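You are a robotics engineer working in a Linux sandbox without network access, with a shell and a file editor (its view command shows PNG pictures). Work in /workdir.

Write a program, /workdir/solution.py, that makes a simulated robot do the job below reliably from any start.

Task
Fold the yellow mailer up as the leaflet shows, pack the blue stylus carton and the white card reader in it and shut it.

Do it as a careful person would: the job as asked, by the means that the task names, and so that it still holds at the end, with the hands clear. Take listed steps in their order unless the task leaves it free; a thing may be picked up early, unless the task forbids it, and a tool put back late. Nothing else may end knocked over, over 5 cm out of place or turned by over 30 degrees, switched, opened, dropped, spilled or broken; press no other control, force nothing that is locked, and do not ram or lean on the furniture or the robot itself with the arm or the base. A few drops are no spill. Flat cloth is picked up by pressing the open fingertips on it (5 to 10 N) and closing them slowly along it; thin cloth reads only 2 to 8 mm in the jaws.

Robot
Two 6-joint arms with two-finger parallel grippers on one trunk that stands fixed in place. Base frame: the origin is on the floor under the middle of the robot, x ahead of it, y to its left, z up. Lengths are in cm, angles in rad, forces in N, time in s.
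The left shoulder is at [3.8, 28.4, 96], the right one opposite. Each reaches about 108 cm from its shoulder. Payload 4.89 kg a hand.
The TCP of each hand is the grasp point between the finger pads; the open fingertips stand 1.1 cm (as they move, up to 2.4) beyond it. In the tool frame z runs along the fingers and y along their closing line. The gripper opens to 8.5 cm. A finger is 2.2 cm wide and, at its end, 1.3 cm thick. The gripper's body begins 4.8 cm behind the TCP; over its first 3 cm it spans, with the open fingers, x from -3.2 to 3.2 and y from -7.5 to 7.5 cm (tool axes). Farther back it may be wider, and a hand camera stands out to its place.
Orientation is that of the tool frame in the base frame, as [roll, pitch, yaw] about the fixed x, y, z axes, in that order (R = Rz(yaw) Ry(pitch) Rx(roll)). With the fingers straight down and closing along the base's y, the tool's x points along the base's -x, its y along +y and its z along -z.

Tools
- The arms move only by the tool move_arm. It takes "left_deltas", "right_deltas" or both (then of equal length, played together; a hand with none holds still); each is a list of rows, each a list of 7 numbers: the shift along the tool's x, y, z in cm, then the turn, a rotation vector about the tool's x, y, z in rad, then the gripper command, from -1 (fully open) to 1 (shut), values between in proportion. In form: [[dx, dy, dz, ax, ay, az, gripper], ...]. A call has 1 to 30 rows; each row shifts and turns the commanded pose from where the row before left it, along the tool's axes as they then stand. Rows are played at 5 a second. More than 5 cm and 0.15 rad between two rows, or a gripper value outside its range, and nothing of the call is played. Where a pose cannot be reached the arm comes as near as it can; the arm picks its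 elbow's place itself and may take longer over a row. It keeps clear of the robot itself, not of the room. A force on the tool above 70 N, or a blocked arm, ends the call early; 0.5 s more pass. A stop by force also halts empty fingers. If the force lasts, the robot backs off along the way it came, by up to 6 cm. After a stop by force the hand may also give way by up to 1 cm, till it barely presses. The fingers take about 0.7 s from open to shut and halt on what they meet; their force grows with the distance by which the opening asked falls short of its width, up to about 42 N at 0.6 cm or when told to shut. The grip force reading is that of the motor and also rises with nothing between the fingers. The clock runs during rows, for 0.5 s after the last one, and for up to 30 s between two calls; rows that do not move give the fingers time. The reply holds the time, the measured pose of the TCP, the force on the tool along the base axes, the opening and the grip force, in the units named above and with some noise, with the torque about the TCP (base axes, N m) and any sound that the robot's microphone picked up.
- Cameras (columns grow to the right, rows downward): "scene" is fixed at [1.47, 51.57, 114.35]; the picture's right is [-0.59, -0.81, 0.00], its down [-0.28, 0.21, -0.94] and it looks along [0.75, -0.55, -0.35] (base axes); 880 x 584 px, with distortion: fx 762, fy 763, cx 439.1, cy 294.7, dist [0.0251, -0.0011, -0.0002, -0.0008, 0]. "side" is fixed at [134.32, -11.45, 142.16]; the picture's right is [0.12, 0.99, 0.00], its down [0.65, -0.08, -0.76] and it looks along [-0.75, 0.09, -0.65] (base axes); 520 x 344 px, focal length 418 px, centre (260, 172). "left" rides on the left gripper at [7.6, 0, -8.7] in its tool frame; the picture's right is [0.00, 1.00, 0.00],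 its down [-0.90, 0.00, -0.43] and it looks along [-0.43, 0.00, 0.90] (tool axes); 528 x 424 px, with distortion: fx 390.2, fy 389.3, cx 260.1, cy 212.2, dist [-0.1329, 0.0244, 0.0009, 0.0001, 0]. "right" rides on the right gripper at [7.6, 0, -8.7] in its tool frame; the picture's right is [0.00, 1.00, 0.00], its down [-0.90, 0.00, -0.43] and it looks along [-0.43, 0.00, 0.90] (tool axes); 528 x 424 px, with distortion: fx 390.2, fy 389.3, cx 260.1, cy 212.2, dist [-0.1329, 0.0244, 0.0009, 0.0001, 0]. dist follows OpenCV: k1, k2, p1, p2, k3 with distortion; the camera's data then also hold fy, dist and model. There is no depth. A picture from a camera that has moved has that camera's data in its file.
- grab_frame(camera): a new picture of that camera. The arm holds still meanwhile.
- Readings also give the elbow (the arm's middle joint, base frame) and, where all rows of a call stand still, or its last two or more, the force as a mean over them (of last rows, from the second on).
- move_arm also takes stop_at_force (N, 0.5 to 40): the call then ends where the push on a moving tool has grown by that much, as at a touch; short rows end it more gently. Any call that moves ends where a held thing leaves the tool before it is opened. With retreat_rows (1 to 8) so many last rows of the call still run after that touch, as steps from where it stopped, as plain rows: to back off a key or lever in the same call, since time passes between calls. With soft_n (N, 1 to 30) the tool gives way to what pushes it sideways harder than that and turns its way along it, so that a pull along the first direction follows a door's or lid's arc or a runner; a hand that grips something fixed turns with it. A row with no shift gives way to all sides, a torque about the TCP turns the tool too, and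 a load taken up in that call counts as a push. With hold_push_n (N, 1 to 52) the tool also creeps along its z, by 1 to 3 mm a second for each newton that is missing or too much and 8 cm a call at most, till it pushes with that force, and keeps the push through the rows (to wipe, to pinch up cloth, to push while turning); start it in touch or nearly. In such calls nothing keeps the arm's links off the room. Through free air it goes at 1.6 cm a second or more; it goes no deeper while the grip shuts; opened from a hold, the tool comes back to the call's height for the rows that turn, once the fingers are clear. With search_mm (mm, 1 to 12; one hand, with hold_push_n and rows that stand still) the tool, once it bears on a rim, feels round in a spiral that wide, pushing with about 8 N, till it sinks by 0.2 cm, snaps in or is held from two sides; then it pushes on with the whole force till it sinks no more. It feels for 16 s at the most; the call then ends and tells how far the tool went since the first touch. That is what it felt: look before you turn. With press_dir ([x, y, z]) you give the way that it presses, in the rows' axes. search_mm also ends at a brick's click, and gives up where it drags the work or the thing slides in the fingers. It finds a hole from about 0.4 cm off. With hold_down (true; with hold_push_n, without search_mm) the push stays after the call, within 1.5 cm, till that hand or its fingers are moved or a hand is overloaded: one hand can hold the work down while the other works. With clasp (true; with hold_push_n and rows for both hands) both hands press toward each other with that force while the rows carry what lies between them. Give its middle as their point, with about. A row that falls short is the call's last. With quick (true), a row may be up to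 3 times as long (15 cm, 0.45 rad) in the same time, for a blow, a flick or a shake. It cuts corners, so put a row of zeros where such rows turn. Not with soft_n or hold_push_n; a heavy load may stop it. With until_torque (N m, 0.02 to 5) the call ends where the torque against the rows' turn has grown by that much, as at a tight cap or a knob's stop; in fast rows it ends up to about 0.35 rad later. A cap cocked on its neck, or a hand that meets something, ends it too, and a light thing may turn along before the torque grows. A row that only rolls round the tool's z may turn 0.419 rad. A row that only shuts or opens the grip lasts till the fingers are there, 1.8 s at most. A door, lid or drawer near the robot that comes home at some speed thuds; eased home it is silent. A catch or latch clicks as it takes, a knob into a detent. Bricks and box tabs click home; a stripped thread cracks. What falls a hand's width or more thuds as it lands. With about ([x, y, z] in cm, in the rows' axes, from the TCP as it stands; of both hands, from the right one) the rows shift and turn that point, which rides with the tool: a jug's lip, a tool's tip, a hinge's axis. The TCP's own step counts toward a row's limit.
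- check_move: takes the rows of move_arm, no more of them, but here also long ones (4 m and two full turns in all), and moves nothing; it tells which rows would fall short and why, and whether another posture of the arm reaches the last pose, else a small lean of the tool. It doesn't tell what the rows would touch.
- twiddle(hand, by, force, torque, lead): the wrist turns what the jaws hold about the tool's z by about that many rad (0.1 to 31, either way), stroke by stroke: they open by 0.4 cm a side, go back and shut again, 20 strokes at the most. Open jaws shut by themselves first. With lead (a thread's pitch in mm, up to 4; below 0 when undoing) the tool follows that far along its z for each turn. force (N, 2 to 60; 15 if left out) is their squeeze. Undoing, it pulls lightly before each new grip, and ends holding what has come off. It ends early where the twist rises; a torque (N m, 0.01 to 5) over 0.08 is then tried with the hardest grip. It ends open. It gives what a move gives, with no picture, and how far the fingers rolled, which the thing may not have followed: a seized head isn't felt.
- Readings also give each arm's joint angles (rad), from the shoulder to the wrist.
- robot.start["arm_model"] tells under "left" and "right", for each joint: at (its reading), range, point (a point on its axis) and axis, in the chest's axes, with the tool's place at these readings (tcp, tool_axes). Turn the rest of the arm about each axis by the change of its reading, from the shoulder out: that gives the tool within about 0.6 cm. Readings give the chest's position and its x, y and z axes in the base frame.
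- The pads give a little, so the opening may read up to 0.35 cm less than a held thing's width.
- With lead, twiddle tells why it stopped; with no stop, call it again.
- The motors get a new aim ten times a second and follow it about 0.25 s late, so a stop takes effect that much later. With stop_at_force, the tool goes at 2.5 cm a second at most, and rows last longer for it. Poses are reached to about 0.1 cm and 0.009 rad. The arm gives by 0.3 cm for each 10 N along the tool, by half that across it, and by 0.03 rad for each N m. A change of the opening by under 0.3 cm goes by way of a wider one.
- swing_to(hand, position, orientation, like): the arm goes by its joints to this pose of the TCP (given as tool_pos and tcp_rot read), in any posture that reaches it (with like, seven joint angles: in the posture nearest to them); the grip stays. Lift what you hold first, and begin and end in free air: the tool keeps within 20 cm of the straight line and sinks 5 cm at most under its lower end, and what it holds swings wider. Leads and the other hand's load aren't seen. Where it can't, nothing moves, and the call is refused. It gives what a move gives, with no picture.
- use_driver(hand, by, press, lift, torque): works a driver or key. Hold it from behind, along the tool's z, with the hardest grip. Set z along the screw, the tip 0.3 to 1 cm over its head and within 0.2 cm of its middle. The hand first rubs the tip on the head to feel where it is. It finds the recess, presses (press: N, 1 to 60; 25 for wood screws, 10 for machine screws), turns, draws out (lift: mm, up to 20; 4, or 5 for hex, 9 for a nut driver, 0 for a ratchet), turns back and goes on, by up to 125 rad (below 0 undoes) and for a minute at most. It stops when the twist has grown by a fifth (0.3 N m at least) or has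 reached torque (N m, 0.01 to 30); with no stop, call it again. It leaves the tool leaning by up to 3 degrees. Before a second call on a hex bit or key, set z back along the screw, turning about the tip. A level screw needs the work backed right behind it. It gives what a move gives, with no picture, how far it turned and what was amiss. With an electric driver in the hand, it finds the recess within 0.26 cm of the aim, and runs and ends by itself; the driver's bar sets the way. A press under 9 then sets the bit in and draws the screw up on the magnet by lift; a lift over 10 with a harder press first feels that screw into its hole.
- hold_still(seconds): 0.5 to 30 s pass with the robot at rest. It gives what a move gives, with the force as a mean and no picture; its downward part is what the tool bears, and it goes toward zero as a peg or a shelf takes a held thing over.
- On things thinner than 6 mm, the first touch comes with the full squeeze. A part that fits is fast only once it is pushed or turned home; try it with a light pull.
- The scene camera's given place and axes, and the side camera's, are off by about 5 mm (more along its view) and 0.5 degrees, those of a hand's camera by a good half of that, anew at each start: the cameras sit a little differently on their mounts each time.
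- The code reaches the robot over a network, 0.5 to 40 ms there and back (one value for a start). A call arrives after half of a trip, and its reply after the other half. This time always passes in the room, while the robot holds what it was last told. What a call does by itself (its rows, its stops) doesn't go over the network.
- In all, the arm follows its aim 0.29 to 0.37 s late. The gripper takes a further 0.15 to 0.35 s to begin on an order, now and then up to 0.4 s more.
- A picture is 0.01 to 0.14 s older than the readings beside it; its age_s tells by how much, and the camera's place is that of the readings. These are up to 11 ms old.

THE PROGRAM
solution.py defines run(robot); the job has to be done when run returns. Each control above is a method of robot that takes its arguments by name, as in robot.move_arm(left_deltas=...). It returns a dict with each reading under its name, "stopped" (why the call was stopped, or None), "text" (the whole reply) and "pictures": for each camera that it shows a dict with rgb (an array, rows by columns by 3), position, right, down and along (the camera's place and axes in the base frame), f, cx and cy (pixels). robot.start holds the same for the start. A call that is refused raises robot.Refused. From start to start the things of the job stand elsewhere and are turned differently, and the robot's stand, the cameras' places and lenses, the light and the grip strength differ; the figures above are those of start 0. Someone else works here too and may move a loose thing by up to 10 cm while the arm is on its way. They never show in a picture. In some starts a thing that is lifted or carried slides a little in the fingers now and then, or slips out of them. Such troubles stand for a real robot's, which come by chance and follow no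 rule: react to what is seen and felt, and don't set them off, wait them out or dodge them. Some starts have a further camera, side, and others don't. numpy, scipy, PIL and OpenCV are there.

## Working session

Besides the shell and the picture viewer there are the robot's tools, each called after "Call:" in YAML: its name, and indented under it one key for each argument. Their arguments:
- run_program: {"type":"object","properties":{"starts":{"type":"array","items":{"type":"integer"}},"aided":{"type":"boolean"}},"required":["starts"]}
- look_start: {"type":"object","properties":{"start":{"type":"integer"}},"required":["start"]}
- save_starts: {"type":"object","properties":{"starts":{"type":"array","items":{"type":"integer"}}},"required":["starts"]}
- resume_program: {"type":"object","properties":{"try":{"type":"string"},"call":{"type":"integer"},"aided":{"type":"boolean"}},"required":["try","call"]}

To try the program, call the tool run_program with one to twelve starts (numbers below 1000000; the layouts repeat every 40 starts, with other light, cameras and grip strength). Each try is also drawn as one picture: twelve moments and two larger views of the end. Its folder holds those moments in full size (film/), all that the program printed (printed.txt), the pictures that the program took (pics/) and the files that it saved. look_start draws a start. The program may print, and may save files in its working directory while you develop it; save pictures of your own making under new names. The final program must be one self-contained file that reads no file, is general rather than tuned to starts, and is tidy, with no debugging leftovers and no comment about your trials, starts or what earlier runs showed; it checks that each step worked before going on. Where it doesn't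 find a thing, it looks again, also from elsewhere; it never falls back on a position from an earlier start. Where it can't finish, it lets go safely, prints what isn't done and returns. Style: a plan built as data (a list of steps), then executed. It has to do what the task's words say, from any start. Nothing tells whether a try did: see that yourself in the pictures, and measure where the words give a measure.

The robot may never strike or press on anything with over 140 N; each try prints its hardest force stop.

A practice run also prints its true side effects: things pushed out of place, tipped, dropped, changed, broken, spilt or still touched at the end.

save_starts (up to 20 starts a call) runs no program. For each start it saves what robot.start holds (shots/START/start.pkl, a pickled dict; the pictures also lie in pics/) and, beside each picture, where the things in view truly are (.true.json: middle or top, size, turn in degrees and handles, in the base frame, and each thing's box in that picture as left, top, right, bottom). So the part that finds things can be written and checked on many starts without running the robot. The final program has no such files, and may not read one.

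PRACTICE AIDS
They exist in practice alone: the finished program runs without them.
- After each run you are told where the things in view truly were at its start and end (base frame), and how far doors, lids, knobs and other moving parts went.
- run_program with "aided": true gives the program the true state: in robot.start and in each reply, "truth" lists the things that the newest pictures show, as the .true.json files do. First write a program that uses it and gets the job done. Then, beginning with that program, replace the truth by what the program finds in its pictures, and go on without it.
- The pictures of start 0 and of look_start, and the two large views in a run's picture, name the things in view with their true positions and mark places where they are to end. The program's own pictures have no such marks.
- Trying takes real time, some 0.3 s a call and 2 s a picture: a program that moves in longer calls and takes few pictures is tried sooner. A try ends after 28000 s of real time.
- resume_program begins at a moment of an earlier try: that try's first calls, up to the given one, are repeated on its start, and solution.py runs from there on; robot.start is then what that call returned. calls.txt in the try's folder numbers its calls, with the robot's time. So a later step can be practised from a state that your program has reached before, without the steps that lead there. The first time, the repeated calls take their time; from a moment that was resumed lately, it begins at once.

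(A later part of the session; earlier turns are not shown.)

```bash
cd /workdir && sed -n 1,500p src/d_job.py
```

```text
# ---------------------------------------------------------------- working at the mailer

REST = {side: viewing(vec(0, 2, 2), lean(10, -8, 55, side), 46.5) for side in NAME}
RIGHT_ARM_BASE = vec(6, -42)
EASY_REACH, FULL_REACH = 89, 108
USUAL_TABLE_HEIGHT = 75
VIEW_SLACK = 8  # a hand may fall this far short of a place from which it only looks
LIFTED = 17  # a flap folded this far has room for a finger under it
WING_SET, TUCK_SET = 86, 52


def reach_to(point):
    return norm(point[:2] - RIGHT_ARM_BASE)


def holding(point, R, width):
    """The pose with the lower fingertip corner on the flat card."""
    rise = abs(R[2, 0]) * PAD_WIDTH / 2 + abs(R[2, 1]) * (width / 2 + PAD_THICK)
    return tips_at(vec(*point, CARD + rise), R, width)


def above_table(pose, gap=0.15):
    """The pose drawn back so far that the shut fingertips clear the table by gap."""
    lowest = (pose.p + pose.R[:, 2] * tip_reach(0))[2] - tip_extent(pose.R, Z)
    return shifted(pose, pose.R[:, 2] * max(0, gap - lowest) / pose.R[2, 2])


def side_wall(side):
    return ("outer", side), ("top", side), ("inner", side)


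class Station:
    """The robot at the table: what it knows of the mailer, and moves in the mailer's frame."""

    def __init__(self, robot):
        self.rig = Rig(robot)
        self.eyes = Eyes(self.rig)
        self.corner = None  # the table's corner nearest to the robot
        self.bench = None  # the blank as it should lie for the work
        self.mailer = None
        self.places = {}  # where the things were last seen
        self.stowed = {}  # the same in the mailer's frame, for those seen in its tray
        self.carried = set()  # the things that have been on their way to the tray
        self.holder = None  # the hand that last took hold of the mailer
        self.pinches = dict.fromkeys(NAME, 0)  # how often each wing has been squeezed

    def fold(self, name):
        return self.mailer.folds[name]

    def rolled(self, side):
        outer, top, inner = map(self.fold, side_wall(side))
        return outer > 80 and top + inner > 145

    def on_face(self, folds, name, radius, along, R):
        return tips_on(*self.mailer.refolded(folds).spot(name, radius, along), R)

    def aim(self, side):
        return self.mailer.to_own(self.rig.aim[side])

    def in_base(self, side, path):
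        return {side: [self.mailer.to_base(pose) for pose in path]}

    def travel(self, side, *path, speed=FAST):
        self.rig.travel(self.in_base(side, path), speed)

    def stroke(self, side, path, speed=SLOW):
        stopped = self.rig.play(self.in_base(side, path), speed)
        if stopped:
            raise Failed(stopped)

    def ease(self, side, *path):
        """Moves where nothing should be, ready to stop at a touch."""
        if self.rig.feel(self.in_base(side, path), 10):
            raise Failed("something is in the way")

    def rest(self, *sides):
        paths = {}
        for side in sides:
            aim, goal = self.rig.aim[side], self.bench.to_base(REST[side])
            if norm(aim.p - goal.p) > 0.5:
                paths[side] = [shifted(aim, Z * max(0, self.bench.origin[2] + 14 - aim.p[2])), goal]
        if paths:
            self.rig.travel(paths, slack=VIEW_SLACK)

    def overlook(self, points, back):
        """Pictures of these points of the table from high up, one for each hand named."""
        R = turn(Z, -90) @ lean(0, back)
        self.rig.travel({side: [shifted(self.rig.aim[side], 4 * Z), viewing(point, R, 55)]
                         for side, point in points.items()}, slack=VIEW_SLACK)
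        return [self.eyes.view(side) for side in points]

    def glance(self, side, expected=None):
        """Looks at the mailer with the hand that is free."""
        self.rest(side)
        seen = self.eyes.refit([self.eyes.view(side)], self.mailer, expected or {})
        if not seen:
            raise Failed("the mailer is not to be seen")
        self.mailer = seen

    def look(self, expected=None):
        """Looks with both hands at the mailer, and at the things that lie near it."""
        self.rest(LEFT, RIGHT)
        views = [self.eyes.view(side) for side in NAME]
        seen = self.eyes.refit(views, self.mailer, expected or {})
        if not seen:
            views = self.overlook({s: self.bench.origin + (6, -14 * s, 0) for s in NAME}, 14)
            seen = self.eyes.refit(views, self.mailer, expected or {})
        if not seen:
            raise Failed("the mailer is not to be seen")
        self.mailer = seen
        for item in self.crowding(seen.footprint(), 14):
            place = self.places[item]
            self.places[item] = spotted(views, item, seen.origin, place.middle, 12) or place

    def crowding(self, keep_off, room):
        """The things on the table that are nearer than room to these points."""
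        tree = cKDTree(keep_off)
        return [item for item, place in self.places.items()
                if item not in self.stowed and tree.query(footprint(item, place))[0].min() < room]

    def land(self, side, pose, force):
        """Sets a hand down from just above pose and lets it go on pressing."""
        self.ease(side, shifted(pose, 0.8 * Z))
        self.stroke(side, [shifted(pose, -0.25 * Z)], 2 * CREEP)
        self.keep_down(side, force)

    def keep_down(self, side, force):
        self.rig.push_down(side, force, hold_down=True)
        self.rig.adopt(side)

    def confirm_hold(self, side):
        """Looks with the free hand whether the mailer still lay where the other one took it."""
        before, self.holder = self.mailer, side
        self.glance(-side)
        if not self.mailer.lies_as(before, 1, 5):
            raise Failed("the mailer has moved")

    def hold(self, side, point, R, width=OPEN):
        """Holds the blank down with both fingertips of a hand."""
        pose, clear = holding(point, R, width), 5 if self.fold("front") > 9 else 2
        self.travel(side, shifted(pose, 14 * Z), shifted(pose, clear * Z))
        self.land(side, pose, 35)
        self.confirm_hold(side)

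    def let_go(self, side):
        """Takes the weight off a hand that presses down."""
        self.stroke(side, [shifted(self.aim(side), 4.5 * Z)] * 3, BRISK)
        self.rig.adopt(side)

    def leave(self, side):
        """Lets go of the tray's rim and moves off to that side."""
        self.let_go(side)
        self.travel(side, shifted(self.aim(side), vec(6 * side, 0, 5)))

    def put_back(self):
        """Sets what the right hand still carries down where it was taken."""
        self.rig.adopt(RIGHT)
        if self.rig.has_grip():
            down, up = opened(self.rig.taken_at, 0), self.rig.aim[RIGHT]
            above = shifted(down, (up.p[2] - down.p[2]) * Z)
            self.rig.play({RIGHT: [up, above, shifted(down, 2 * Z)]}, 3)
            self.rig.feel({RIGHT: [down, down]}, 5)
        self.rig.taken_at = None

    def withdraw(self):
        """Lets go and draws both hands back along their fingers, the one that holds down last."""
        if self.rig.taken_at:
            self.put_back()
        for side in sorted(NAME, key=lambda side: side == self.holder):
            self.rig.adopt(side)
            pose = opened(self.rig.aim[side], min(OPEN, self.rig.pose(side).width + 1.5))
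            if pose.p[2] < USUAL_TABLE_HEIGHT + 25:
                self.rig.play({side: [pose] * 4 + [drawn_back(pose, 9)]}, BRISK)


# ---------------------------------------------------------------- laying out

class Layout(Station):
    """Finds the blank and the things, and slides them to where both hands can work."""

    def survey(self):
        """Looks over the table from high up for the blank, the table's corner and the things."""
        for ahead in (62, 70, 55):
            middle = vec(ahead, 4, USUAL_TABLE_HEIGHT)
            views = self.overlook({side: middle - 17 * side * Y for side in NAME}, 14)
            blank = self.eyes.find_blank(views, Mailer(middle - 4 * Y, 0))
            corner = table_corner(views, blank.origin) if blank else None
            if corner is not None:
                break
        else:
            raise Failed("the blank is not to be seen")
        self.mailer, self.corner = blank, corner
        inset = ramp(corner[0], (41, 46), (19.5, 18))
        self.bench = Mailer((corner[0] + inset, corner[1], blank.origin[2]), -90)
        self.search(ITEMS)

    def search(self, items):
        """Looks over the table, from one place after another, until it has seen these things."""
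        missing = list(items)
        for offset in ((50, -22), (36, -14), (60, -10), (58, -34), (25, 4)):
            point = vec(*(self.corner + offset), self.bench.origin[2])
            views = self.overlook({RIGHT: point}, ramp(reach_to(point), (92, 110), (-5, -20)))
            for item in list(missing):
                if place := spotted(views, item, self.mailer.origin, point + item.size[2] * Z, 28):
                    self.places[item] = place
                    missing.remove(item)
            if not missing:
                return
        raise Failed(f"the {missing[0].name} is not to be seen")

    def has_found_all(self):
        return len(self.places) == len(ITEMS)

    def find(self, item):
        """Looks at a thing from close by; where it is not, looks over the table for it."""
        for _ in range(4):
            middle = vec(*self.places[item].middle[:2], self.bench.origin[2] + item.size[2])
            pose = viewing(middle, self.reaching(middle, 94), 36)
            self.rig.travel({RIGHT: [pose]}, slack=VIEW_SLACK)
            place = spotted([self.eyes.view(RIGHT)], item, self.mailer.origin, middle, 12)
            if not place:
                self.search([item])
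                continue
            self.places[item] = place
            if norm(place.middle - middle) < 5:
                return place
        raise Failed(f"the {item.name} is not to be seen")

    def lies_square(self, slack=1.0):
        """Whether the mailer is at the bench, with the table under the places to hold it down."""
        holds = [self.mailer.point(vec(10.5 * side, -5.5, 0))[:2] - self.corner
                 for side in NAME if not self.rolled(LEFT)]
        return (self.mailer.lies_as(self.bench, 1.5 * slack, 4 * slack)
                and all(ahead - abs(aside) > 1.6 - 0.3 * slack for ahead, aside in holds))

    def next_slide(self):
        """The mailer's poses on the next leg to the bench: first across, then turning."""
        middle, yaw = vec(0, 6, 0), self.mailer.yaw
        start, end = self.mailer.point(middle), self.bench.point(middle)
        swing = np.clip(wrap(self.bench.yaw - yaw), -65, 65) * (norm(end - start) < 5)
        return [Mailer(start + share * (end - start) - turn(Z, yaw + share * swing) @ middle,
                       yaw + share * swing, self.mailer.folds) for share in np.linspace(0, 1.2, 13)]

    def sliding_tips(self, heading):
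        """Where the fingertips bear on the mailer to slide it, while it is turned by heading."""
        if max(self.mailer.folds.values()) > LIFTED:
            points = {side: self.mailer.spot(("top", side), 0.35, -1.5)[0] if self.rolled(side)
                      else vec(11.5 * side, -0.8, CARD) for side in NAME}
            return {side: tips_on(points[side], Z, lean(8, -12, 0, side)) for side in NAME}
        pairs = [((11.5, 0), (-11.5, 0)), ((11, 8), (-11, -2)), ((6.5, 14), (-7, -7)),
                 ((0, 16), (0, -7.5)), ((-6.5, 14), (7, -7)), ((-11, 8), (11, -2))]
        pair = max(pairs + [pair[::-1] for pair in pairs],
                   key=lambda pair: heading[1, :2] @ unit(np.subtract(*pair)))
        return {side: tips_at(vec(*point, CARD), heading.T @ turn(Z, -90) @ UPRIGHT)
                for side, point in zip((LEFT, RIGHT), pair)}

    def slide(self, poses):
        """Slides the mailer along these poses under the fingertips of both hands."""
        tips, first, last = self.sliding_tips(poses[len(poses) // 2].R), poses[0], poses[-1]

        def paths(*stages):
            return {side: [at.to_base(shifted(tips[side], height * Z)) for at, height in stages]
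                    for side in NAME}

        self.rig.travel(paths((first, 12), (first, 2.5)))
        if not self.rig.feel(paths((first, -2)), 5):
            raise Failed("the mailer is not where it was seen")
        level = np.mean([first.to_own(self.rig.pose(side)).p[2] - tips[side].p[2] for side in NAME])
        self.rig.play(paths(*((at, level - 0.5) for at in (first, *poses, last))), 1.2)
        self.rig.travel(paths((last, 3)), BRISK)
        self.mailer = poses[-3]

    def lay_square(self):
        for _ in range(8):
            if self.lies_square():
                return
            self.make_room(np.vstack([at.footprint() for at in self.next_slide()[::2]]), 1.5)
            self.slide(self.next_slide())
            self.look()

    def calibrate(self):
        """Feels the table's height and learns from the flat blank how the cameras sit."""
        views, levels = [], []
        self.rest(LEFT, RIGHT)
        for side in NAME:
            views.append(self.eyes.view(side))
            for twist, distance in ((100, 32), (10, 25), (-80, 32)):
                pose = viewing(vec(8 * side, 6, 0), lean(0, 5, twist, side), distance)
                self.rig.travel(self.in_base(side, [pose]), slack=VIEW_SLACK)
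                views.append(self.eyes.view(side))
            tips = tips_at((2 * side, 2, 0), UPRIGHT)
            self.travel(side, shifted(tips, 10 * Z), shifted(tips, 2.5 * Z))
            if not self.rig.feel(self.in_base(side, [shifted(tips, -2 * Z)]), 4, 0.3):
                raise Failed("the table is not where it was seen")
            levels.append(self.rig.pose(side).p[2] - tip_reach(0) - CARD)
            self.rest(side)
        if np.ptp(levels) > 0.35:
            raise Failed("the hands felt different heights")
        self.bench.origin[2] = self.mailer.origin[2] = np.mean(levels)
        for item, place in self.places.items():
            place.middle[2] = np.mean(levels) + item.size[2]
        self.mailer = self.eyes.calibrate(views, self.mailer)

    def reaching(self, point, lean_from):
        """An orientation for the right hand at point, leaning out as far as the reach needs."""
        ahead, aside = point[:2] - RIGHT_ARM_BASE
        beyond = np.clip(reach_to(point), lean_from, FULL_REACH) - lean_from
        return turn(Z, np.degrees(np.arctan2(aside, ahead)) - 90) @ lean(0, -2.25 * beyond)

    def awkwardness(self, middle):
        """How far a thing here is beyond the right hand's easy reach or too near the raised lid."""
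        wing = self.bench.point(vec(12.5, 6, 0))
        return max(reach_to(middle) - EASY_REACH, 21 - norm(middle[:2] - wing[:2]))

    def way_aside(self, item, keep_off, room):
        """Shifts that take a thing, round what is in its way, to a free and handy place."""
        middle, shape = self.places[item].middle[:2], footprint(item, self.places[item])
        other = next(cKDTree(footprint(*pair)) for pair in self.places.items() if pair[0] != item)
        mailer, keep_off = cKDTree(self.mailer.footprint()), cKDTree(keep_off)

        def gaps(shift):
            """To the other thing, the mailer, the table's edge and the limit of reach."""
            moved = shape + shift
            return vec(other.query(moved)[0].min(), mailer.query(moved)[0].min(),
                       ((moved - self.corner) @ unit(vec(1, 1))).min(),
                       105 - reach_to(middle + shift))

        def drawback(shift):
            lacks = vec(4.5 - other.query(shape + shift)[0].min(),
                        room + 1.5 - keep_off.query(shape + shift)[0].min(),
                        middle[1] + shift[1] - self.corner[1] + 8,
                        self.awkwardness(middle + shift) + 1.5)
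            return np.maximum(0, lacks) @ (10, 10, 10, 15)

        least = np.minimum(2, gaps((0, 0)) - 0.2)
        frontier, ways = [(0.0, [(0, 0)])], {}
        while frontier and frontier[0][0] < 50:
            length, way = heapq.heappop(frontier)
            if way[-1] not in ways and (gaps(way[-1]) >= least).all():
                ways[way[-1]] = length + drawback(way[-1]), way
                for step in itertools.product((-2, 0, 2), repeat=2):
                    longer = way + [tuple(np.add(way[-1], step))]
                    heapq.heappush(frontier, (length + norm(step), longer))
        return [vec(*shift, 0) for shift in min(ways.values())[1]]

    def drag(self, item, touch, way):
        """Sets the fingertips on a thing and draws it along by the shifts in way."""
        self.rig.travel({RIGHT: [drawn_back(touch, 10), shifted(touch, 2.5 * Z)]})
        if not self.rig.feel({RIGHT: [shifted(touch, -1.0 * Z)]}, 3):
            raise Failed(f"the {item.name} has moved")
        pressed = touch._replace(p=vec(*touch.p[:2], self.rig.pose(RIGHT).p[2] - 0.4))
        self.rig.play({RIGHT: [shifted(pressed, shift) for shift in (way[0], *way, way[-1])]}, 1.0)
        self.rig.travel({RIGHT: [shifted(touch, way[-1] + height * Z) for height in (2, 12)]})

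    def draw_aside(self, item, keep_off, room):
        middle, yaw = self.places[item]
        if norm((middle - self.mailer.origin)[:2]) < TRAY_RADIUS:
            raise Failed(f"the {item.name} lies on the mailer")
        half = turn(Z, yaw) @ X * (item.size[0] / 2 - 1.5)
        top = min((middle + share * half for share in span(-1, 1, 0.25)),
                  key=lambda spot: norm(spot - middle) + 10 * max(102, reach_to(spot)))
        way = self.way_aside(item, keep_off, room)
        farthest = max((top + shift for shift in way), key=reach_to)
        self.drag(item, tips_on(top, Z, self.reaching(farthest, 88)), way)
        self.places[item] = Place(middle + way[-1], yaw)

    def make_room(self, keep_off, room):
        for item in self.crowding(keep_off, room):
            self.rest(LEFT)
            self.find(item)
            if item in self.crowding(keep_off, room):
                self.draw_aside(item, np.vstack([keep_off, self.bench.footprint()]), max(room, 5))
                self.find(item)
            self.look()

    def clear_bench(self):
        self.make_room(self.mailer.footprint(), 6)

    def bench_is_clear(self):
        return not self.crowding(self.mailer.footprint(), 3.5)

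    def get_ready(self):
        """Puts right what someone may have moved since the mailer was laid out."""
        if not self.lies_square(3.5):
            self.lay_square()
        if not self.rolled(RIGHT):
            self.make_room(self.mailer.footprint(), 3)


# ---------------------------------------------------------------- folding the tray

class Folding(Station):
    """Raises the walls. One hand holds the blank down while the other bends the card."""

    def at_edge(self, name, angle, along, R, press, depth=0.0):
        """The pose with the side of the fingertips against a flap's free edge."""
        edge, out = self.mailer.refolded({name: angle}).edge(name, along)
        outward = R[:, 0] * np.sign(R[:, 0] @ vec(*PANELS[name].out, 0))
        return tips_at(edge - press * out + depth * R[:, 2] + outward * PAD_WIDTH / 2, R)

    def pry(self, side, name, along, R, top):
        """Lifts a flat flap by the friction of a fingertip that presses against its edge."""
        if self.fold(name) >= LIFTED:
            return
        start = 0 if self.fold(name) < 9 else self.fold(name) - 5

        def at(angle, press):
            return self.at_edge(name, angle, along, R, press)

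        self.travel(side, shifted(at(start, -1), 9 * Z), shifted(at(start, -1), 2.5 * Z))
        self.travel(side, at(start, -1), speed=SLOW)
        self.stroke(side, [at(start, 0.7)] * 3, 0.3)
        arc = [*(start + vec(1.5, 3, 5, 7.5)), *span(start + 10, top, 4), top]
        self.stroke(side, [at(a, ramp(a - start, (0, 10), (0.7, 0.95))) for a in arc]
                    + [at(top, -0.8), at(top, -3)])
        self.glance(side, {name: 28})
        if self.fold(name) < LIFTED:
            raise Failed("the flap did not come up")

    def overfold(self, side, at, start, end, times):
        """Bends a wall far past upright, so that it springs back to about upright."""
        for _ in range(times):
            self.stroke(side, [at(a) for a in span(start, 130, 6)], 1.2)
            self.stroke(side, [at(a) for a in (*span(130, end, 5), end, end)])
            self.stroke(side, [at(a) for a in span(end, 76, 8)], BRISK)
            start = 76

    def raise_front(self):
        def hooking(angle):
            press = ramp(angle, (45, 60), (0.25, 0))
            return above_table(self.at_edge("front", angle, 3.2, lean(0, -30), press, 1.4))

        def pushing(angle):
            R = lean(ramp(angle, (90, 150), (0, 8)), ramp(angle, (140, 170), (-30, -18)))
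            return self.on_face({"front": angle}, "front", 4.3, 3.2, R)

        self.hold(LEFT, (-1, 2.8), lean(0, 25))
        self.pry(RIGHT, "front", 3.2, lean(), 75)
        start = min(self.fold("front"), 55)
        before = shifted(hooking(start), -1.8 * Y)
        self.travel(RIGHT, shifted(before, 8 * Z), shifted(before, 4 * Z))
        self.travel(RIGHT, before, speed=BRISK)
        self.stroke(RIGHT, [hooking(a) for a in span(start, 58, 4)])
        self.overfold(RIGHT, pushing, 62, 164, 2)
        self.travel(RIGHT, shifted(pushing(76), vec(2, -3, 3)), shifted(pushing(76), vec(9, -3, 6)))
        self.rest(RIGHT)
        self.let_go(LEFT)

    def swing_back_up(self, back_hold):
        """Takes the tuck flap between the fingers and swings lid and back wall up by it."""
        R, gap, depth = lean(0, 0, 90, LEFT), 5.5, 2.3

        def hooking(angle):
            edge, out = self.mailer.refolded({"tuck": angle}).edge("tuck", 2)
            press = ramp(angle, (60, 85), (0.25, 0))
            return tips_at(edge - press * out - depth * Z - Y * gap / 2, R, gap)

        def pinching(angle):
            mailer = self.mailer.refolded({"back": angle, "lid": 0, "tuck": max(0, 86 - angle)})
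            point, normal = mailer.spot("tuck", PANELS["tuck"].length - depth + 0.2, 2)
            return tips_at(point - normal * CARD / 2, mailer.placing("tuck")[0] @ turn(X, -90) @ R)

        self.hold(RIGHT, (0.5, 0.5), lean(30, 0, 90), 4)
        self.pry(LEFT, "tuck", 0, lean(), 75)
        start = self.fold("tuck")
        before = shifted(hooking(start), 1.1 * Y)
        self.travel(LEFT, shifted(before, 12 * Z), shifted(before, 5 * Z))
        self.travel(LEFT, before, speed=BRISK)
        self.stroke(LEFT, [hooking(a) for a in span(start, 86, 4)])
        self.stroke(LEFT, [between(hooking(86), pinching(0), min(1, share))
                           for share in span(0.3, 1.7, 0.25)])
        self.let_go(RIGHT)
        self.travel(RIGHT, shifted(back_hold, 3 * Z), shifted(back_hold, 1.5 * Z))
        self.land(RIGHT, back_hold, 35)
        self.stroke(LEFT, [pinching(a) for a in (*span(0, 130, 4), 130, *span(130, 72, 6))], 1.7)
        self.stroke(LEFT, [opened(pinching(72), 5)] * 5)
        self.travel(LEFT, shifted(self.aim(LEFT), 6 * Z), shifted(self.aim(LEFT), vec(-18, -6, 8)))
        self.glance(LEFT, {"front": self.fold("front"), "back": 58, "tuck": 15})
        if self.fold("back") < 45:
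            raise Failed("the back wall did not come up")

    def raise_back(self):
        def pushing(angle):
            R = lean(ramp(angle, (70, 110), (22, 10)),
                     ramp(angle, (55, 90, 110, 140, 165), (28, 20, 15, 0, -5)), 0, LEFT)
            radius = ramp(angle, (70, 110, 130), (15, 7, 4.5))
            return self.on_face({"back": angle}, "back", radius, 0, R)

        back_hold = (14.2, 1), lean(40, 0, 90), 6
        if self.fold("back") < 45:
            self.swing_back_up(holding(*back_hold))
        else:
            self.hold(RIGHT, *back_hold)
        start = min(self.fold("back"), 80) - 10
        first, last = pushing(start), pushing(72)
        self.travel(LEFT, shifted(first, vec(-18, -3, 6)), shifted(first, -14 * X), first)
        self.overfold(LEFT, pushing, start, 162, 3)
        self.travel(LEFT, shifted(last, 0.5 * Y), shifted(last, vec(-18, 0.5, 3)))
```

```bash
cd /workdir && sed -n 500,984p src/d_job.py; cat dev/fake.py
```

```text
        self.travel(LEFT, shifted(last, 0.5 * Y), shifted(last, vec(-18, 0.5, 3)))
        self.rest(LEFT)
        self.let_go(RIGHT)

    def straddle(self, side):
        self.hold(side, (10.5 * side, -0.8), lean(0, -10))

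    def turn_ear(self, name):
        end, side = name

        def pushing(angle):
            if end == "back ear":
                R = lean(ramp(angle, (-10, 30, 70), (42, 31, 17)),
                         ramp(angle, (-50, 0, 30, 70), (12, 3, -9, -21)),
                         ramp(angle, (10, 90), (80, 0)), side)
            else:
                R = lean(ramp(angle, (60, 140), (20, 0)),
                         ramp(angle, (-50, 0, 60, 140), (-15, -20, -15, -8)), 0, side)
            height = ramp(angle, (20, 85), (1.9, 2.8))
            along = height if end == "back ear" else -height
            return above_table(self.on_face({name: angle}, name, 3.4, along, R), 0.6)

        angles = span(self.fold(name) - 20, 160, 7)
        self.travel(side, drawn_back(pushing(angles[0]), 9), pushing(angles[0]))
        self.rig.feel(self.in_base(side, [pushing(a) for a in (*angles, 160)]), 12, 1.0)
        reached = min(angles, key=lambda a: norm(pushing(a).p - self.aim(side).p))
        self.stroke(side, [pushing(a) for a in span(reached, min(reached, 70), 10)], BRISK)
        self.travel(side, shifted(drawn_back(self.aim(side), 9), side * X))

    def turn_ears(self, side):
        self.straddle(-side)
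        for name in (("front ear", side), ("back ear", side)):
            if self.fold(name) < 70:
                self.turn_ear(name)
        self.rest(side)
        self.let_go(-side)

    def set_upright(self, side):
        """Pushes front and back wall back to upright; turning the ears makes them sag."""
        def front(angle):
            return self.on_face({"front": angle}, "front", 4.3, 3 * side, lean(10, -30, 0, side))

        def back(angle):
            R = lean(10, ramp(angle, (60, 100), (32, 10)), 0, side)
            return self.on_face({"back": angle}, "back", 14.5, 3 * side, R)

        self.travel(side, shifted(front(55), 10 * Z), front(55))
        self.stroke(side, [front(a) for a in (*span(55, 97, 6), 97, 70)])
        self.travel(side, shifted(front(70), vec(4 * side, 0, 9)),
                    shifted(back(90), vec(20 * side, 0, 3)),
                    shifted(back(60), 16 * side * X), back(60))
        self.stroke(side, [back(a) for a in (*span(60, 100, 3), 100, 74)], BRISK)
        self.travel(side, shifted(back(74), vec(19 * side, 0, 3)))

    def roll(self, side):
        """Raises a side wall over the ears and bends its inner half down into the tray."""
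        outer, top, inner = side_wall(side)

        def folds(rise, curl):
            first = ramp(curl, (30, 130, 180), (0, 20, 90))
            return {outer: rise, top: first, inner: curl - first}

        def curl_at(rise):
            return ramp(rise, (50, 88), (58, 70))

        def lifting(rise):
            R = lean(ramp(rise, (0, 30), (35, 28)), 0, ramp(rise, (30, 68), (90, 0)), side)
            radius, along = ramp(rise, (25, 72), (1.7, 3.3)), ramp(rise, (30, 70), (-2.4, 0))
            return above_table(self.on_face(folds(rise, curl_at(rise)), inner, radius, along, R))

        def bending(rise, curl, spare):
            """One finger bends the inner wall while the other backs the outer one."""
            point = self.mailer.refolded(folds(rise, curl)).spot(inner, 3.6)[0]
            R = lean(min(28, 0.6 * (180 - curl)), 0, 0, side)
            R = R @ turn(Y, ramp(rise, (72, 86), (0, -9)))
            across = -side * R[:, 1]
            width = (8.97 + spare - side * point[0]) / abs(across[0]) * ramp(rise, (72, 80), (0, 1))
            return tips_at(point + across * width / 2, R, width)

        if self.fold(outer) < 35:
            self.pry(side, inner, -2.4, lean(0, 0, 90, side), 70)
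            before = shifted(lifting(0), 5 * side * X)
            self.travel(side, shifted(before, 10 * Z), shifted(before, 4 * Z))
            self.travel(side, before, speed=BRISK)
            self.stroke(side, [lifting(a) for a in span(0, 72, 4)], 0.8)
            curl = 74
            path = [bending(a, curl_at(a), ramp(a, (80, 88), (2, 0.8))) for a in span(74, 88, 2)]
        else:  # the wall has been rolled and has sprung back
            curl, path = np.clip(self.fold(top) + self.fold(inner) - 20, 74, 95), []
            before = shifted(bending(88, curl, 0.8), 6 * side * X)
            self.travel(side, shifted(before, 10 * Z), before)
        path += [bending(ramp(c, (70, 100), (88, 90)), c, ramp(c, (85, 105), (0.8, 0)))
                 for c in (*span(curl, 180, 4), 180, 180)]
        self.stroke(side, path, 0.5)

    def lock(self, side):
        """With the fingers astride the rolled wall, presses its tab home with the palm."""
        def astride(height, width):
            return opened(tips_at((8.5 * side, 2.6, height), lean(0, -40, 0, side), 1.0), width)

        clicks = self.rig.clicks
        self.stroke(side, [opened(self.aim(side), 1.25)] * 2
                    + [astride(2.6, 1.25), astride(1.9, 1.25)] + [astride(1.9, 0.85)] * 4, 1.0)
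        for width, force in ((0.85, 20), (0.85, 30), (0.85, 42), (0, 30), (1.4, 40), (0.85, 42)):
            self.rig.push_down(side, force, width, rows=8)
            if self.rig.clicks > clicks and force > 40:
                break
        self.rig.adopt(side)
        self.stroke(side, [opened(shifted(self.aim(side), height * Z), width) for height, width
                           in ((0.5, 1.5), (1.5, 1.5), (2, 1.5), (2, 3), (2, 3))])
        self.travel(side, shifted(self.aim(side), vec(0, -3, 6)), speed=BRISK)

    def roll_first_side(self, side):
        self.straddle(-side)
        self.set_upright(side)
        self.glance(side, {"front": 86, "back": 85})
        self.roll(side)
        self.lock(side)
        self.rest(side)
        self.let_go(-side)

    def roll_second_side(self, side):
        grip = tips_at((-8.5 * side, -2, 3), lean(0, -10, 0, -side))
        self.travel(-side, opened(drawn_back(grip, 11), 3), opened(drawn_back(grip, 4.5), 3))
        self.ease(-side, opened(grip, 3))
        self.stroke(-side, [grip] * 5)
        self.keep_down(-side, 20)
        self.confirm_hold(-side)
        self.roll(side)
        self.lock(side)
        self.rest(side)
        self.stroke(-side, [opened(self.aim(-side), 3)] * 4)
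        self.travel(-side, drawn_back(self.aim(-side), 7), speed=BRISK)


# ---------------------------------------------------------------- packing

class Packing(Layout):
    """Lays the carton along the front of the tray and the reader behind it."""

    def inspect(self, item):
        """Looks into the tray for a thing; tells whether it lies there."""
        self.rest(LEFT)
        self.travel(RIGHT, viewing(vec(0, -0.5, 2), lean(0, 12), 36))
        middle = self.mailer.origin + (CARD + item.size[2]) * Z
        place = spotted([self.eyes.view(RIGHT)], item, middle, middle, TRAY_RADIUS - 0.5)
        self.stowed.pop(item, None)
        if place:
            self.places[item] = place
            self.stowed[item] = Place(self.mailer.R.T @ (place.middle - self.mailer.origin),
                                      wrap(place.yaw - self.mailer.yaw, 180))
        return place is not None

    def check_grip(self, item):
        if not self.rig.has_grip():
            raise Failed(f"the {item.name} is not in the fingers")

    def grasp(self, item, pose):
        """Comes down round a thing, shuts the fingers on it and checks that they have it."""
        wide = opened(pose, min(OPEN, pose.width + 3))
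        self.rig.travel({RIGHT: [shifted(wide, 12 * Z), shifted(wide, 3.5 * Z)]})
        if self.rig.feel({RIGHT: [wide]}, 6):
            raise Failed(f"the {item.name} has moved")
        self.rig.play({RIGHT: [opened(pose, 0)] * 6}, SLOW)
        self.rig.adopt(RIGHT)
        self.rig.taken_at = pose
        self.check_grip(item)

    def pick_up(self, item, by_ends, back, grip):
        """Takes a thing by its ends or its sides, with the fingertips grip above the table."""
        place = self.find(item)
        for _ in range(3):
            if self.awkwardness(place.middle) > 0:
                self.draw_aside(item, self.mailer.footprint(), 6)
                place = self.find(item)
        if self.awkwardness(place.middle) > 2:
            raise Failed(f"the {item.name} is out of reach")
        R = turn(Z, wrap(place.yaw + 90 * by_ends, 180) - 90) @ lean(0, back)
        width = item.size[0 if by_ends else 1]
        self.grasp(item, tips_at(place.middle + (grip - item.size[2]) * Z, R, width))
        self.rig.travel({RIGHT: [shifted(self.rig.aim[RIGHT], 2 * Z)]}, BRISK)
        self.check_grip(item)

    def bring_over(self, item, v, R, height):
        """Carries a thing to above its place in the tray; gives the pose in which to let it go."""
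        self.glance(LEFT)
        self.carried.add(item)
        goal = opened(tips_at((0, v, CARD + height), R, self.rig.taken_at.width), 0)
        way = ((21.5, 7 - v, 3), (16.5, 2 - v, 7), (13, -1.5 - v, 7), (0, -1.5, 7))
        try:  # between the lid's wing and the table's edge, so that nothing can fall to the floor
            self.travel(RIGHT, *(shifted(goal, vec(*shift)) for shift in way), speed=3)
        finally:
            self.places[item] = self.places[item]._replace(middle=self.rig.pose(RIGHT).p)
        self.check_grip(item)
        return goal

    def release(self, goal):
        """Lowers the held thing to goal, or until it touches, and opens the fingers a little."""
        self.rig.feel(self.in_base(RIGHT, [shifted(goal, 1.2 * Z), goal, goal]), 5)
        loose = opened(self.aim(RIGHT), self.rig.taken_at.width + 0.6)
        self.rig.taken_at = None
        self.stroke(RIGHT, [loose] * 4)
        self.travel(RIGHT, shifted(loose, vec(0, -0.3, 7)), shifted(loose, vec(0, -3, 12)),
                    speed=BRISK)

    def carton_into_tray(self):
        grip = 0.6
        self.pick_up(CARTON, False, 0, grip)
        goal = self.bring_over(CARTON, -0.8, lean(0, 0, 90), 1.6)
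        depth = tip_reach(CARTON.size[1]) + grip
        offset = carton_offset(self.eyes.view(RIGHT), self.rig.pose(RIGHT), depth)
        if offset is None or abs(offset) > 2.5:
            raise Failed("the carton sits badly in the fingers")
        goal = shifted(goal, -offset * X)
        self.travel(RIGHT, shifted(goal, vec(0, -0.3, 6.5)), speed=BRISK)
        self.release(goal)

    def centre_carton(self):
        """Draws the carton to the middle of the tray, clear of where wings and tuck flap go."""
        u, v, z = self.stowed[CARTON].middle
        rim = tips_on(vec(-7.6, -2.5, 6.05), Z, lean(32, -10, 90, LEFT))
        self.travel(LEFT, shifted(rim, vec(-4, -2, 9)), shifted(rim, 2 * Z))
        self.land(LEFT, rim, 25)
        touch = self.mailer.to_base(tips_on(vec(u + 1.5, max(v, -2.4), z), Z, lean(10, -3)))
        way = self.mailer.R @ vec(-u - 0.15 * np.sign(u), max(0, -1.5 - v), 0)
        self.drag(CARTON, touch, [share * way for share in np.linspace(0, 1, 5)])
        self.rest(RIGHT)
        self.leave(LEFT)
        self.glance(RIGHT)

    def nudge_carton(self):
        """Pushes the carton toward the front wall, to leave room for the reader behind it."""
        def pushing(v, height):
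            return tips_at((0, v + 1.05, height), lean(0, -17), 5)

        behind = min(3, self.stowed[CARTON].middle[1] + 2.6)
        self.travel(RIGHT, pushing(-1, 12), pushing(behind, 6), speed=BRISK)
        self.ease(RIGHT, pushing(behind, 1))
        self.stroke(RIGHT, [pushing(0.3, 1)] * 2, 0.4)
        self.travel(RIGHT, pushing(1, 1), pushing(-1, 12), speed=BRISK)

    def pack_carton(self):
        if not (CARTON in self.carried and self.inspect(CARTON)):
            self.carton_into_tray()
            if not self.inspect(CARTON):
                raise Failed("the carton is not in the tray")
        u, v, _ = self.stowed[CARTON].middle
        if abs(u) > 0.55 or v < -2.6:
            self.centre_carton()
            self.inspect(CARTON)
        if CARTON in self.stowed:
            self.nudge_carton()
            self.inspect(CARTON)

    def carton_is_packed(self):
        if CARTON not in self.stowed:
            return False
        (u, v, _), yaw = self.stowed[CARTON]
        return abs(u) < 0.75 and -2.8 < v < -1 and abs(yaw) < 8

    def pack_reader(self):
        if READER in self.carried and self.inspect(READER):
            return
        self.pick_up(READER, True, -17, 0.7)
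        goal = self.bring_over(READER, 2.5, lean(0, -17), 0.8)
        self.travel(RIGHT, shifted(goal, vec(0, -0.5, 6.5)), speed=BRISK)
        self.release(goal)
        self.inspect(READER)

    def reader_is_packed(self):
        return READER in self.stowed


# ---------------------------------------------------------------- shutting

class Shutting(Station):
    """Folds the lid's wings and tuck flap and brings the lid down."""

    def astride_lid(self, side, u, height, behind, width, out):
        """Fingers astride the upright lid from the side, the rear one this far behind it."""
        point, normal = self.mailer.spot("lid", height, side * u)
        R = self.mailer.placing("lid")[0] @ turn(X, -90) @ lean(out, 0, 90, side)
        return tips_at(point + normal * (behind - width / 2), R, width)

    def steady(self, side):
        """Holds the tray down by the outer rim of a side wall, clear of the lid."""
        pose = tips_at((9.4 * side, -0.3, 5.95), lean(17, 0, 90, side), 6.5)
        self.travel(side, shifted(pose, vec(6 * side, 0, 8)), shifted(pose, 2 * Z))
        self.land(side, pose, 30)
        self.confirm_hold(side)

    def fold_tuck(self, side):
        def pushing(angle):
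            R = lean(10, ramp(angle, (80, 130), (0, -12)), 90, side)
            return self.on_face({"tuck": angle}, "tuck", 3.4, 1.5 * side, R)

        start, end = min(self.fold("tuck") - 22, 30), 122
        first, last = pushing(start), pushing(40)
        self.travel(side, shifted(first, vec(14 * side, 0, 6)), shifted(first, 4 * Z), first)
        self.stroke(side, [pushing(a) for a in (*span(start, end, 8), end)])
        self.stroke(side, [pushing(a) for a in span(end, 40, 15)] + [shifted(last, 3 * Z)], BRISK)
        self.travel(side, shifted(last, vec(14 * side, 0, 4)))

    def fold_wing(self, side):
        """Turns a wing in with a fingertip, then squeezes it toward the lid to set the crease."""
        name, outward = ("wing", side), side * X

        def pushing(angle):
            return self.on_face({name: angle}, name, 3.4, 5.0, lean(45, 0, 90, side))

        def astride(u, behind, width):
            return self.astride_lid(side, u, 3.7, behind, width, 48)

        start = self.fold(name) - 20
        first = pushing(start)
        self.travel(side, shifted(first, 9 * (outward + Z)), shifted(first, 4 * outward), first)
        self.stroke(side, [pushing(a) for a in span(start, 130, 8)])
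        self.stroke(side, [shifted(pushing(130), 6 * outward), astride(12.5, 0.9, 4)], BRISK)
        self.stroke(side, [astride(5.2, 0.9, 4)])
        gap = max(0.5, 0.95 - 0.15 * self.pinches[side])
        self.pinches[side] += 1
        self.stroke(side, [astride(5.2, 0, gap)] * 5 + [astride(5.2, 0, 6.2)] * 3, 0.35)
        self.travel(side, astride(5.2, 0.8, 7), astride(15, 0.8, 7), speed=BRISK)
        self.travel(side, shifted(astride(17, 0.8, 7), 6 * Z))

    def fold_tuck_and_wing(self, side):
        """Works on one side of the lid while the other hand holds it by its flat wing."""
        def astride(u, width):
            return self.astride_lid(-side, u, 1.9, (width - CARD) / 2, width, 70)

        self.travel(-side, shifted(astride(20, 4), 8 * Z), astride(15, 4))
        self.travel(-side, astride(6.5, 4), speed=BRISK)
        self.stroke(-side, [astride(6.5, 0)] * 5)
        self.confirm_hold(-side)
        if self.fold("tuck") < TUCK_SET:
            self.fold_tuck(side)
        if self.fold(("wing", side)) < WING_SET:
            self.fold_wing(side)
        self.rest(side)
        self.stroke(-side, [astride(6.5, 4)] * 4)
        self.travel(-side, astride(16, 4), shifted(astride(18, 4), 4 * Z), speed=BRISK)

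    def fold_last_wing(self, side):
        self.steady(-side)
        self.fold_wing(side)
        self.rest(side)
        self.leave(-side)

    def shut(self, side):
        """One finger brings the lid down while the other guides the tuck flap in."""
        def closing(tilt):
            wall = ramp(tilt, (0, 20), (self.fold("back"), 90))
            mailer = self.mailer.refolded({"back": wall, "lid": tilt + 90 - wall,
                                           "tuck": ramp(tilt, (48, 56), (52, 112))})
            lid = mailer.spot("lid", 7.4, 1.5 * side)[0]
            tuck = mailer.spot("tuck", 2.9, 1.5 * side)[0]
            slope = np.degrees(np.arctan2(tuck[2] - lid[2], lid[1] - tuck[1]))
            back = np.clip(slope + ramp(tilt, (47, 51), (4, 0)), -30, ramp(tilt, (0, 40), (6, 18)))
            width = min(8.3, norm(lid - tuck) + ramp(tilt, (44, 48, 66, 74), (3.3, 0, 0, 2.5)))
            middle = lid + vec(0, -cos(back), sin(back)) * width / 2
            return tips_at(middle, lean(0, back, 90, side), width)

        self.steady(-side)
        start = min(self.fold("lid") + self.fold("back") - 100, 30)
        first = closing(start)
        self.travel(side, shifted(first, vec(12 * side, 0, 7)), shifted(first, 6 * Z), first)
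        if self.rig.feel(self.in_base(side, map(closing, span(start, 44, 5))), 10, 0.5):
            raise Failed("the lid has caught on something")
        tilts = (*span(44, 48, 0.6), 48, *span(48, 56, 0.5), *span(56, 90, 3))
        self.stroke(side, map(closing, tilts), 0.5)
        self.rig.push_down(side, 15, rows=20)
        self.let_go(side)
        self.rest(side)
        self.leave(-side)

    def press_lid(self, side):
        """Presses a lid home whose flaps are already in."""
        pose = tips_on(self.mailer.spot("lid", 8.3)[0], Z, lean(0, -10))
        self.travel(side, shifted(pose, 6 * Z), shifted(pose, 1.5 * Z))
        self.rig.feel(self.in_base(side, [shifted(pose, -4 * Z)]), 12)
        self.rig.push_down(side, 20, rows=30)
        self.let_go(side)


class Job(Folding, Packing, Shutting):
    """All the work. Each piece starts from what was last seen, so that it can be repeated."""


# ---------------------------------------------------------------- the plan

def ears(side, angle):
    return {("front ear", side): angle, ("back ear", side): angle}


def both(name, angle):
    return {(name, side): angle for side in NAME}


def rolled_wall(side):
    return dict(zip(side_wall(side), (90, 85, 95))) | ears(side, 90)


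# "usual" holds the angles at which a step leaves the creases that it bends. It is done when
# those under "least" are seen folded that far and its check, if it has one, holds.
Step = namedtuple("Step", "title action usual least check", defaults=({}, {}, None))
SAGGED = {"front": 76, "back": 72}
LID_UP = {"back": 85, "lid": 0}
SHUT = {"front": 85, "back": 90, "lid": 90, "tuck": 88}
TRIES = 4

PLAN = [
    Step("find the blank and the things", Job.survey, check=Job.has_found_all),
    Step("lay the blank square", Job.lay_square, check=Job.lies_square),
    Step("take its measure", Job.calibrate, check=lambda job: job.eyes.calibrated),
    Step("clear room around it", Job.clear_bench, check=Job.bench_is_clear),
    Step("raise the front wall", Job.raise_front,
         usual={"front": 86} | both("front ear", -30), least={"front": 80}),
    Step("raise the back wall", Job.raise_back,
         usual={"front": 84, "back": 84, "lid": 0, "tuck": 15} | both("back ear", -10),
         least={"back": 79}),
    Step("turn the right ears in", lambda job: job.turn_ears(RIGHT),
         usual=SAGGED | ears(RIGHT, 81), least=ears(RIGHT, 70)),
    Step("turn the left ears in", lambda job: job.turn_ears(LEFT),
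         usual=SAGGED | ears(LEFT, 81), least=ears(LEFT, 70)),
    Step("roll the left wall over its ears", lambda job: job.roll_first_side(LEFT),
         usual=rolled_wall(LEFT), check=lambda job: job.rolled(LEFT)),
    Step("roll the right wall over its ears", lambda job: job.roll_second_side(RIGHT),
         usual=rolled_wall(RIGHT), check=lambda job: job.rolled(RIGHT)),
    Step("pack the stylus carton", Job.pack_carton, check=Job.carton_is_packed),
    Step("pack the card reader", Job.pack_reader, check=Job.reader_is_packed),
    Step("fold the tuck flap and the left wing", lambda job: job.fold_tuck_and_wing(LEFT),
         usual=LID_UP | {"tuck": 62, ("wing", LEFT): 92},
         least={"tuck": TUCK_SET, ("wing", LEFT): WING_SET}),
    Step("fold the right wing", lambda job: job.fold_last_wing(RIGHT),
         usual=LID_UP | {("wing", RIGHT): 92}, least={("wing", RIGHT): WING_SET}),
    Step("tuck the lid in", lambda job: job.shut(RIGHT), usual=SHUT, least={"lid": 65, "tuck": 80}),
    Step("press it home", lambda job: job.press_lid(RIGHT), usual=SHUT, least={"lid": 85}),
]


def is_done(job, step):
    return (all(job.fold(name) >= angle for name, angle in step.least.items())
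            and (step.check is None or step.check(job)))


def work(job, step):
    if job.eyes.calibrated:
        job.get_ready()
    step.action(job)


def review(job, step):
    if job.mailer:
        job.look(step.usual)


def attempt(job, step, part):
    """Runs a part of a step; after a mishap it lets go and says so. Tells whether it went well."""
    try:
        part(job, step)
    except (Failed, job.rig.robot.Refused) as mishap:
        print(f"{step.title}: {mishap}")
        job.withdraw()
        return False
    return True


def carry_out(job, step):
    """Does a step, looks at the outcome, and tries again; tells whether it came right."""
    for _ in range(TRIES):
        if is_done(job, step):
            return True
        attempt(job, step, work)
        if not any(attempt(job, step, review) for _ in range(2)):
            return False
    return is_done(job, step)


def run(robot):
    job = Job(robot)
    for number, step in enumerate(PLAN):
        if not carry_out(job, step):
            print(f"Stopped. Not done: {'; '.join(rest.title for rest in PLAN[number:])}.")
            return
    print("The mailer is folded, packed and shut.")
"""offline smoke test: kinematic robot, scripted folds; reports reach and clearance of free moves"""
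import sys,inspect,pickle; sys.path[:0]=['/workdir/src','/workdir/dev']
import clear as C
from lay import truth
for f in('a_geom.py','b_rig.py','d_job.py'): exec(compile(open('/workdir/src/'+f).read(),f,'exec'))
S=int(sys.argv[1]); CORNER=vec(*map(float,sys.argv[2:4])); VERB=len(sys.argv)>4
T=truth(S); t=T['yellow mailer']
class W:
    m=Mailer([*t['centre'][:2],74],t['yaw']); places={i:Place(vec(*T[n]['centre'][:2],74+i.size[2]),T[n]['yaw']) for i,n in((CARTON,'blue stylus carton'),(READER,'white card reader'))}
def stack(): return {f.function:f.frame.f_locals for f in inspect.stack(0)}
GAPS={}
class Fake:
    Refused=KeyError
    def __init__(s):
        s.start=pickle.load(open(f'/workdir/shots/{S}/start.pkl','rb')); s.P={k:Pose(vec(*s.start[NAME[k]+'_tool_pos']),Rotation.from_euler('xyz',s.start[NAME[k]+'_tcp_rot']).as_matrix(),8.5) for k in NAME}
        s.K={k:C.Kin(s.start['arm_model'][NAME[k]]) for k in NAME}; s.q={k:s.K[k].at.copy() for k in NAME}; s.t=0; s.calls=0; s.said=set()
    def say(s,key,*a):
        if key not in s.said: s.said.add(key); print('     ',*key,*a)
    def move_arm(s,**kw):
        st=stack(); fn=[f for f in st if hasattr(Job,f) and f not in('travel','stroke','ease','look','rest')][:1]+[f for f in('rest','ease','stroke') if f in st][:1]; fn='/'.join(fn); s.calls+=1; stopped=None
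        ln=[f.lineno for f in inspect.stack(0) if f.function==fn.split('/')[0]][:1]
        rows={k:kw[NAME[k]+'_deltas'] for k in NAME if NAME[k]+'_deltas' in kw}; n=len(next(iter(rows.values()))); assert 1<=n<=30
        cl=C.cloud(W.m) if VERB else None
        for i in range(n):
            d=0
            for k in rows:
                r=np.array(rows[k][i]); assert norm(r[:3])<=5 and norm(r[3:6])<=.15,(fn,r); p=s.P[k]; d=max(d,norm(r[:3]))
                s.P[k]=p=Pose(p.p+p.R@r[:3],p.R@Rotation.from_rotvec(r[3:6]).as_matrix(),(1-r[6])*4.25)
                q,ok=s.K[k].ik(p.p,p.R,s.q[k]); s.q[k]=q if ok and q[2]>.05 else s.q[k]
                if not ok or np.any(q<s.K[k].rng[:,0]) or np.any(q>s.K[k].rng[:,1]): s.say((fn,k,'REACH'),ok,q,p.p)
                for what,g in (C.room_gaps(C.arm_points(s.K[k],q),CORNER)|{'stretch':81.7-norm(np.subtract(*s.K[k].fk(q)[2][[3,1]])-unit(s.K[k].fk(q)[3][1])*(np.subtract(*s.K[k].fk(q)[2][[3,1]])@s.K[k].fk(q)[3][1]))}).items():
                    key=(fn.split('/')[0],*ln,NAME[k],what)
                    if g<(2 if what=='stretch' else 3): GAPS[key]=min(g,GAPS.get(key,9))
                if VERB and 'travel' in st and i%2 and d>1e-3:
                    v=C.vs_mailer(W.m.to_own(p),W.m,cl)[0]
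                    if v[0]<-.05: s.say((fn,*ln,k,'hits',C.nm(v[2])),v[1],round(v[0],1))
            g,w=C.arm_gap(s.K,s.q); key=(fn,*ln,'ARMS',w)
            if g<1: GAPS[key]=min(g,GAPS.get(key,9))
            if VERB and i%2 and norm(s.P[1].p-s.P[-1].p)<30:
                v=C.vs_hand(s.P[1],s.P[-1])
                if v[0]<1.5: s.say((fn,*ln,'hands'),v)
            s.t+=max(.2,d/2.5 if 'stop_at_force' in kw else 0)
            if 'stop_at_force' in kw and any(f in st for f in('slide','calibrate','drag')) and 'ease' not in st:
                top=75.95 if 'centre_carton' in st else 75.65 if 'drag' in st else 74.28
                if min(s.P[k].p[2]-2.41 for k in rows)<top: stopped='force'; break
        s.t+=.5
        rep={'stopped':stopped,'text':'heard: click' if 'lock' in st else ''}
        for k in NAME:
            w=s.P[k].width
            if k==RIGHT and ('grasp' in st or 'pick_up' in st or 'bring_over' in st): w=max(w,3.1 if 'pack_carton' in st else 6.5)
            rep|={NAME[k]+'_tool_pos':s.P[k].p,NAME[k]+'_tcp_rot':Rotation.from_matrix(s.P[k].R).as_euler('xyz'),NAME[k]+'_width':w,NAME[k]+'_ft_force':[0,0,0]}
        return rep
def after(name,effect):
    f=getattr(Job,name)
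    def g(s,*a): r=f(s,*a); effect(s,*a); return r
    setattr(Job,name,g)
def F(d): W.m=W.m.refolded(d)
def slid(s,poses): W.m=poses[9]; print('   slid',W.m.origin,W.m.yaw)
after('slide',slid)
after('overfold',lambda s,side,*a:F({'front':86,('front ear',1):-30,('front ear',-1):-30} if side==RIGHT else {'back':84,('back ear',1):-10,('back ear',-1):-10}))
after('set_upright',lambda s,n:F({'front':87,'back':85})); after('turn_ear',lambda s,n:F({n:82,n[0].split()[0]:73})); after('roll',lambda s,side:F(dict(zip(side_wall(side),(90,88,92)))))
after('fold_tuck',lambda s,side:F({'tuck':70})); after('fold_wing',lambda s,side:F({('wing',side):87})); after('shut',lambda s,side:F({'lid':90,'back':90,'tuck':90}))
class Eyes:
    def __init__(s,rig): s.calibrated=False; s.n=0; s.rig=rig
    def view(s,side): s.n+=1
    def find_blank(s,v,g): return W.m
    def calibrate(s,v,m): s.calibrated=True; return W.m
    def refit(s,v,m,expected):
        st=stack(); F(expected)
        if 'review' in st: print(st['carry_out']['step'].title,f't={s.rig.robot.t:.0f} calls={s.rig.robot.calls} pics={s.n}')
        return W.m
def table_corner(*a): return CORNER
def carton_offset(*a): return 0.2
def spotted(v,item,tray,around,radius):
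    st=stack()
    if 'inspect' in st: W.places[item]=Place(W.m.origin+W.m.R@vec(0 if 'nudged' in W.__dict__ or 'centred' in W.__dict__ else .8,2.5 if item==READER else -2 if 'nudged' in W.__dict__ else -.8,2),W.m.yaw)
    elif 'draw_aside' in st: W.places[item]=st['draw_aside']['self'].places[item]; print('   ',item.name,W.places[item].middle)
    return W.places[item]
after('nudge_carton',lambda s:setattr(W,'nudged',1)); after('centre_carton',lambda s:setattr(W,'centred',1))
after('draw_aside',lambda s,item,*a:W.places.update({item:s.places[item]}))
run(Fake())

print('GAPS','; '.join(f'{" ".join(map(str,k))} {v:.1f}' for k,v in GAPS.items()))
```

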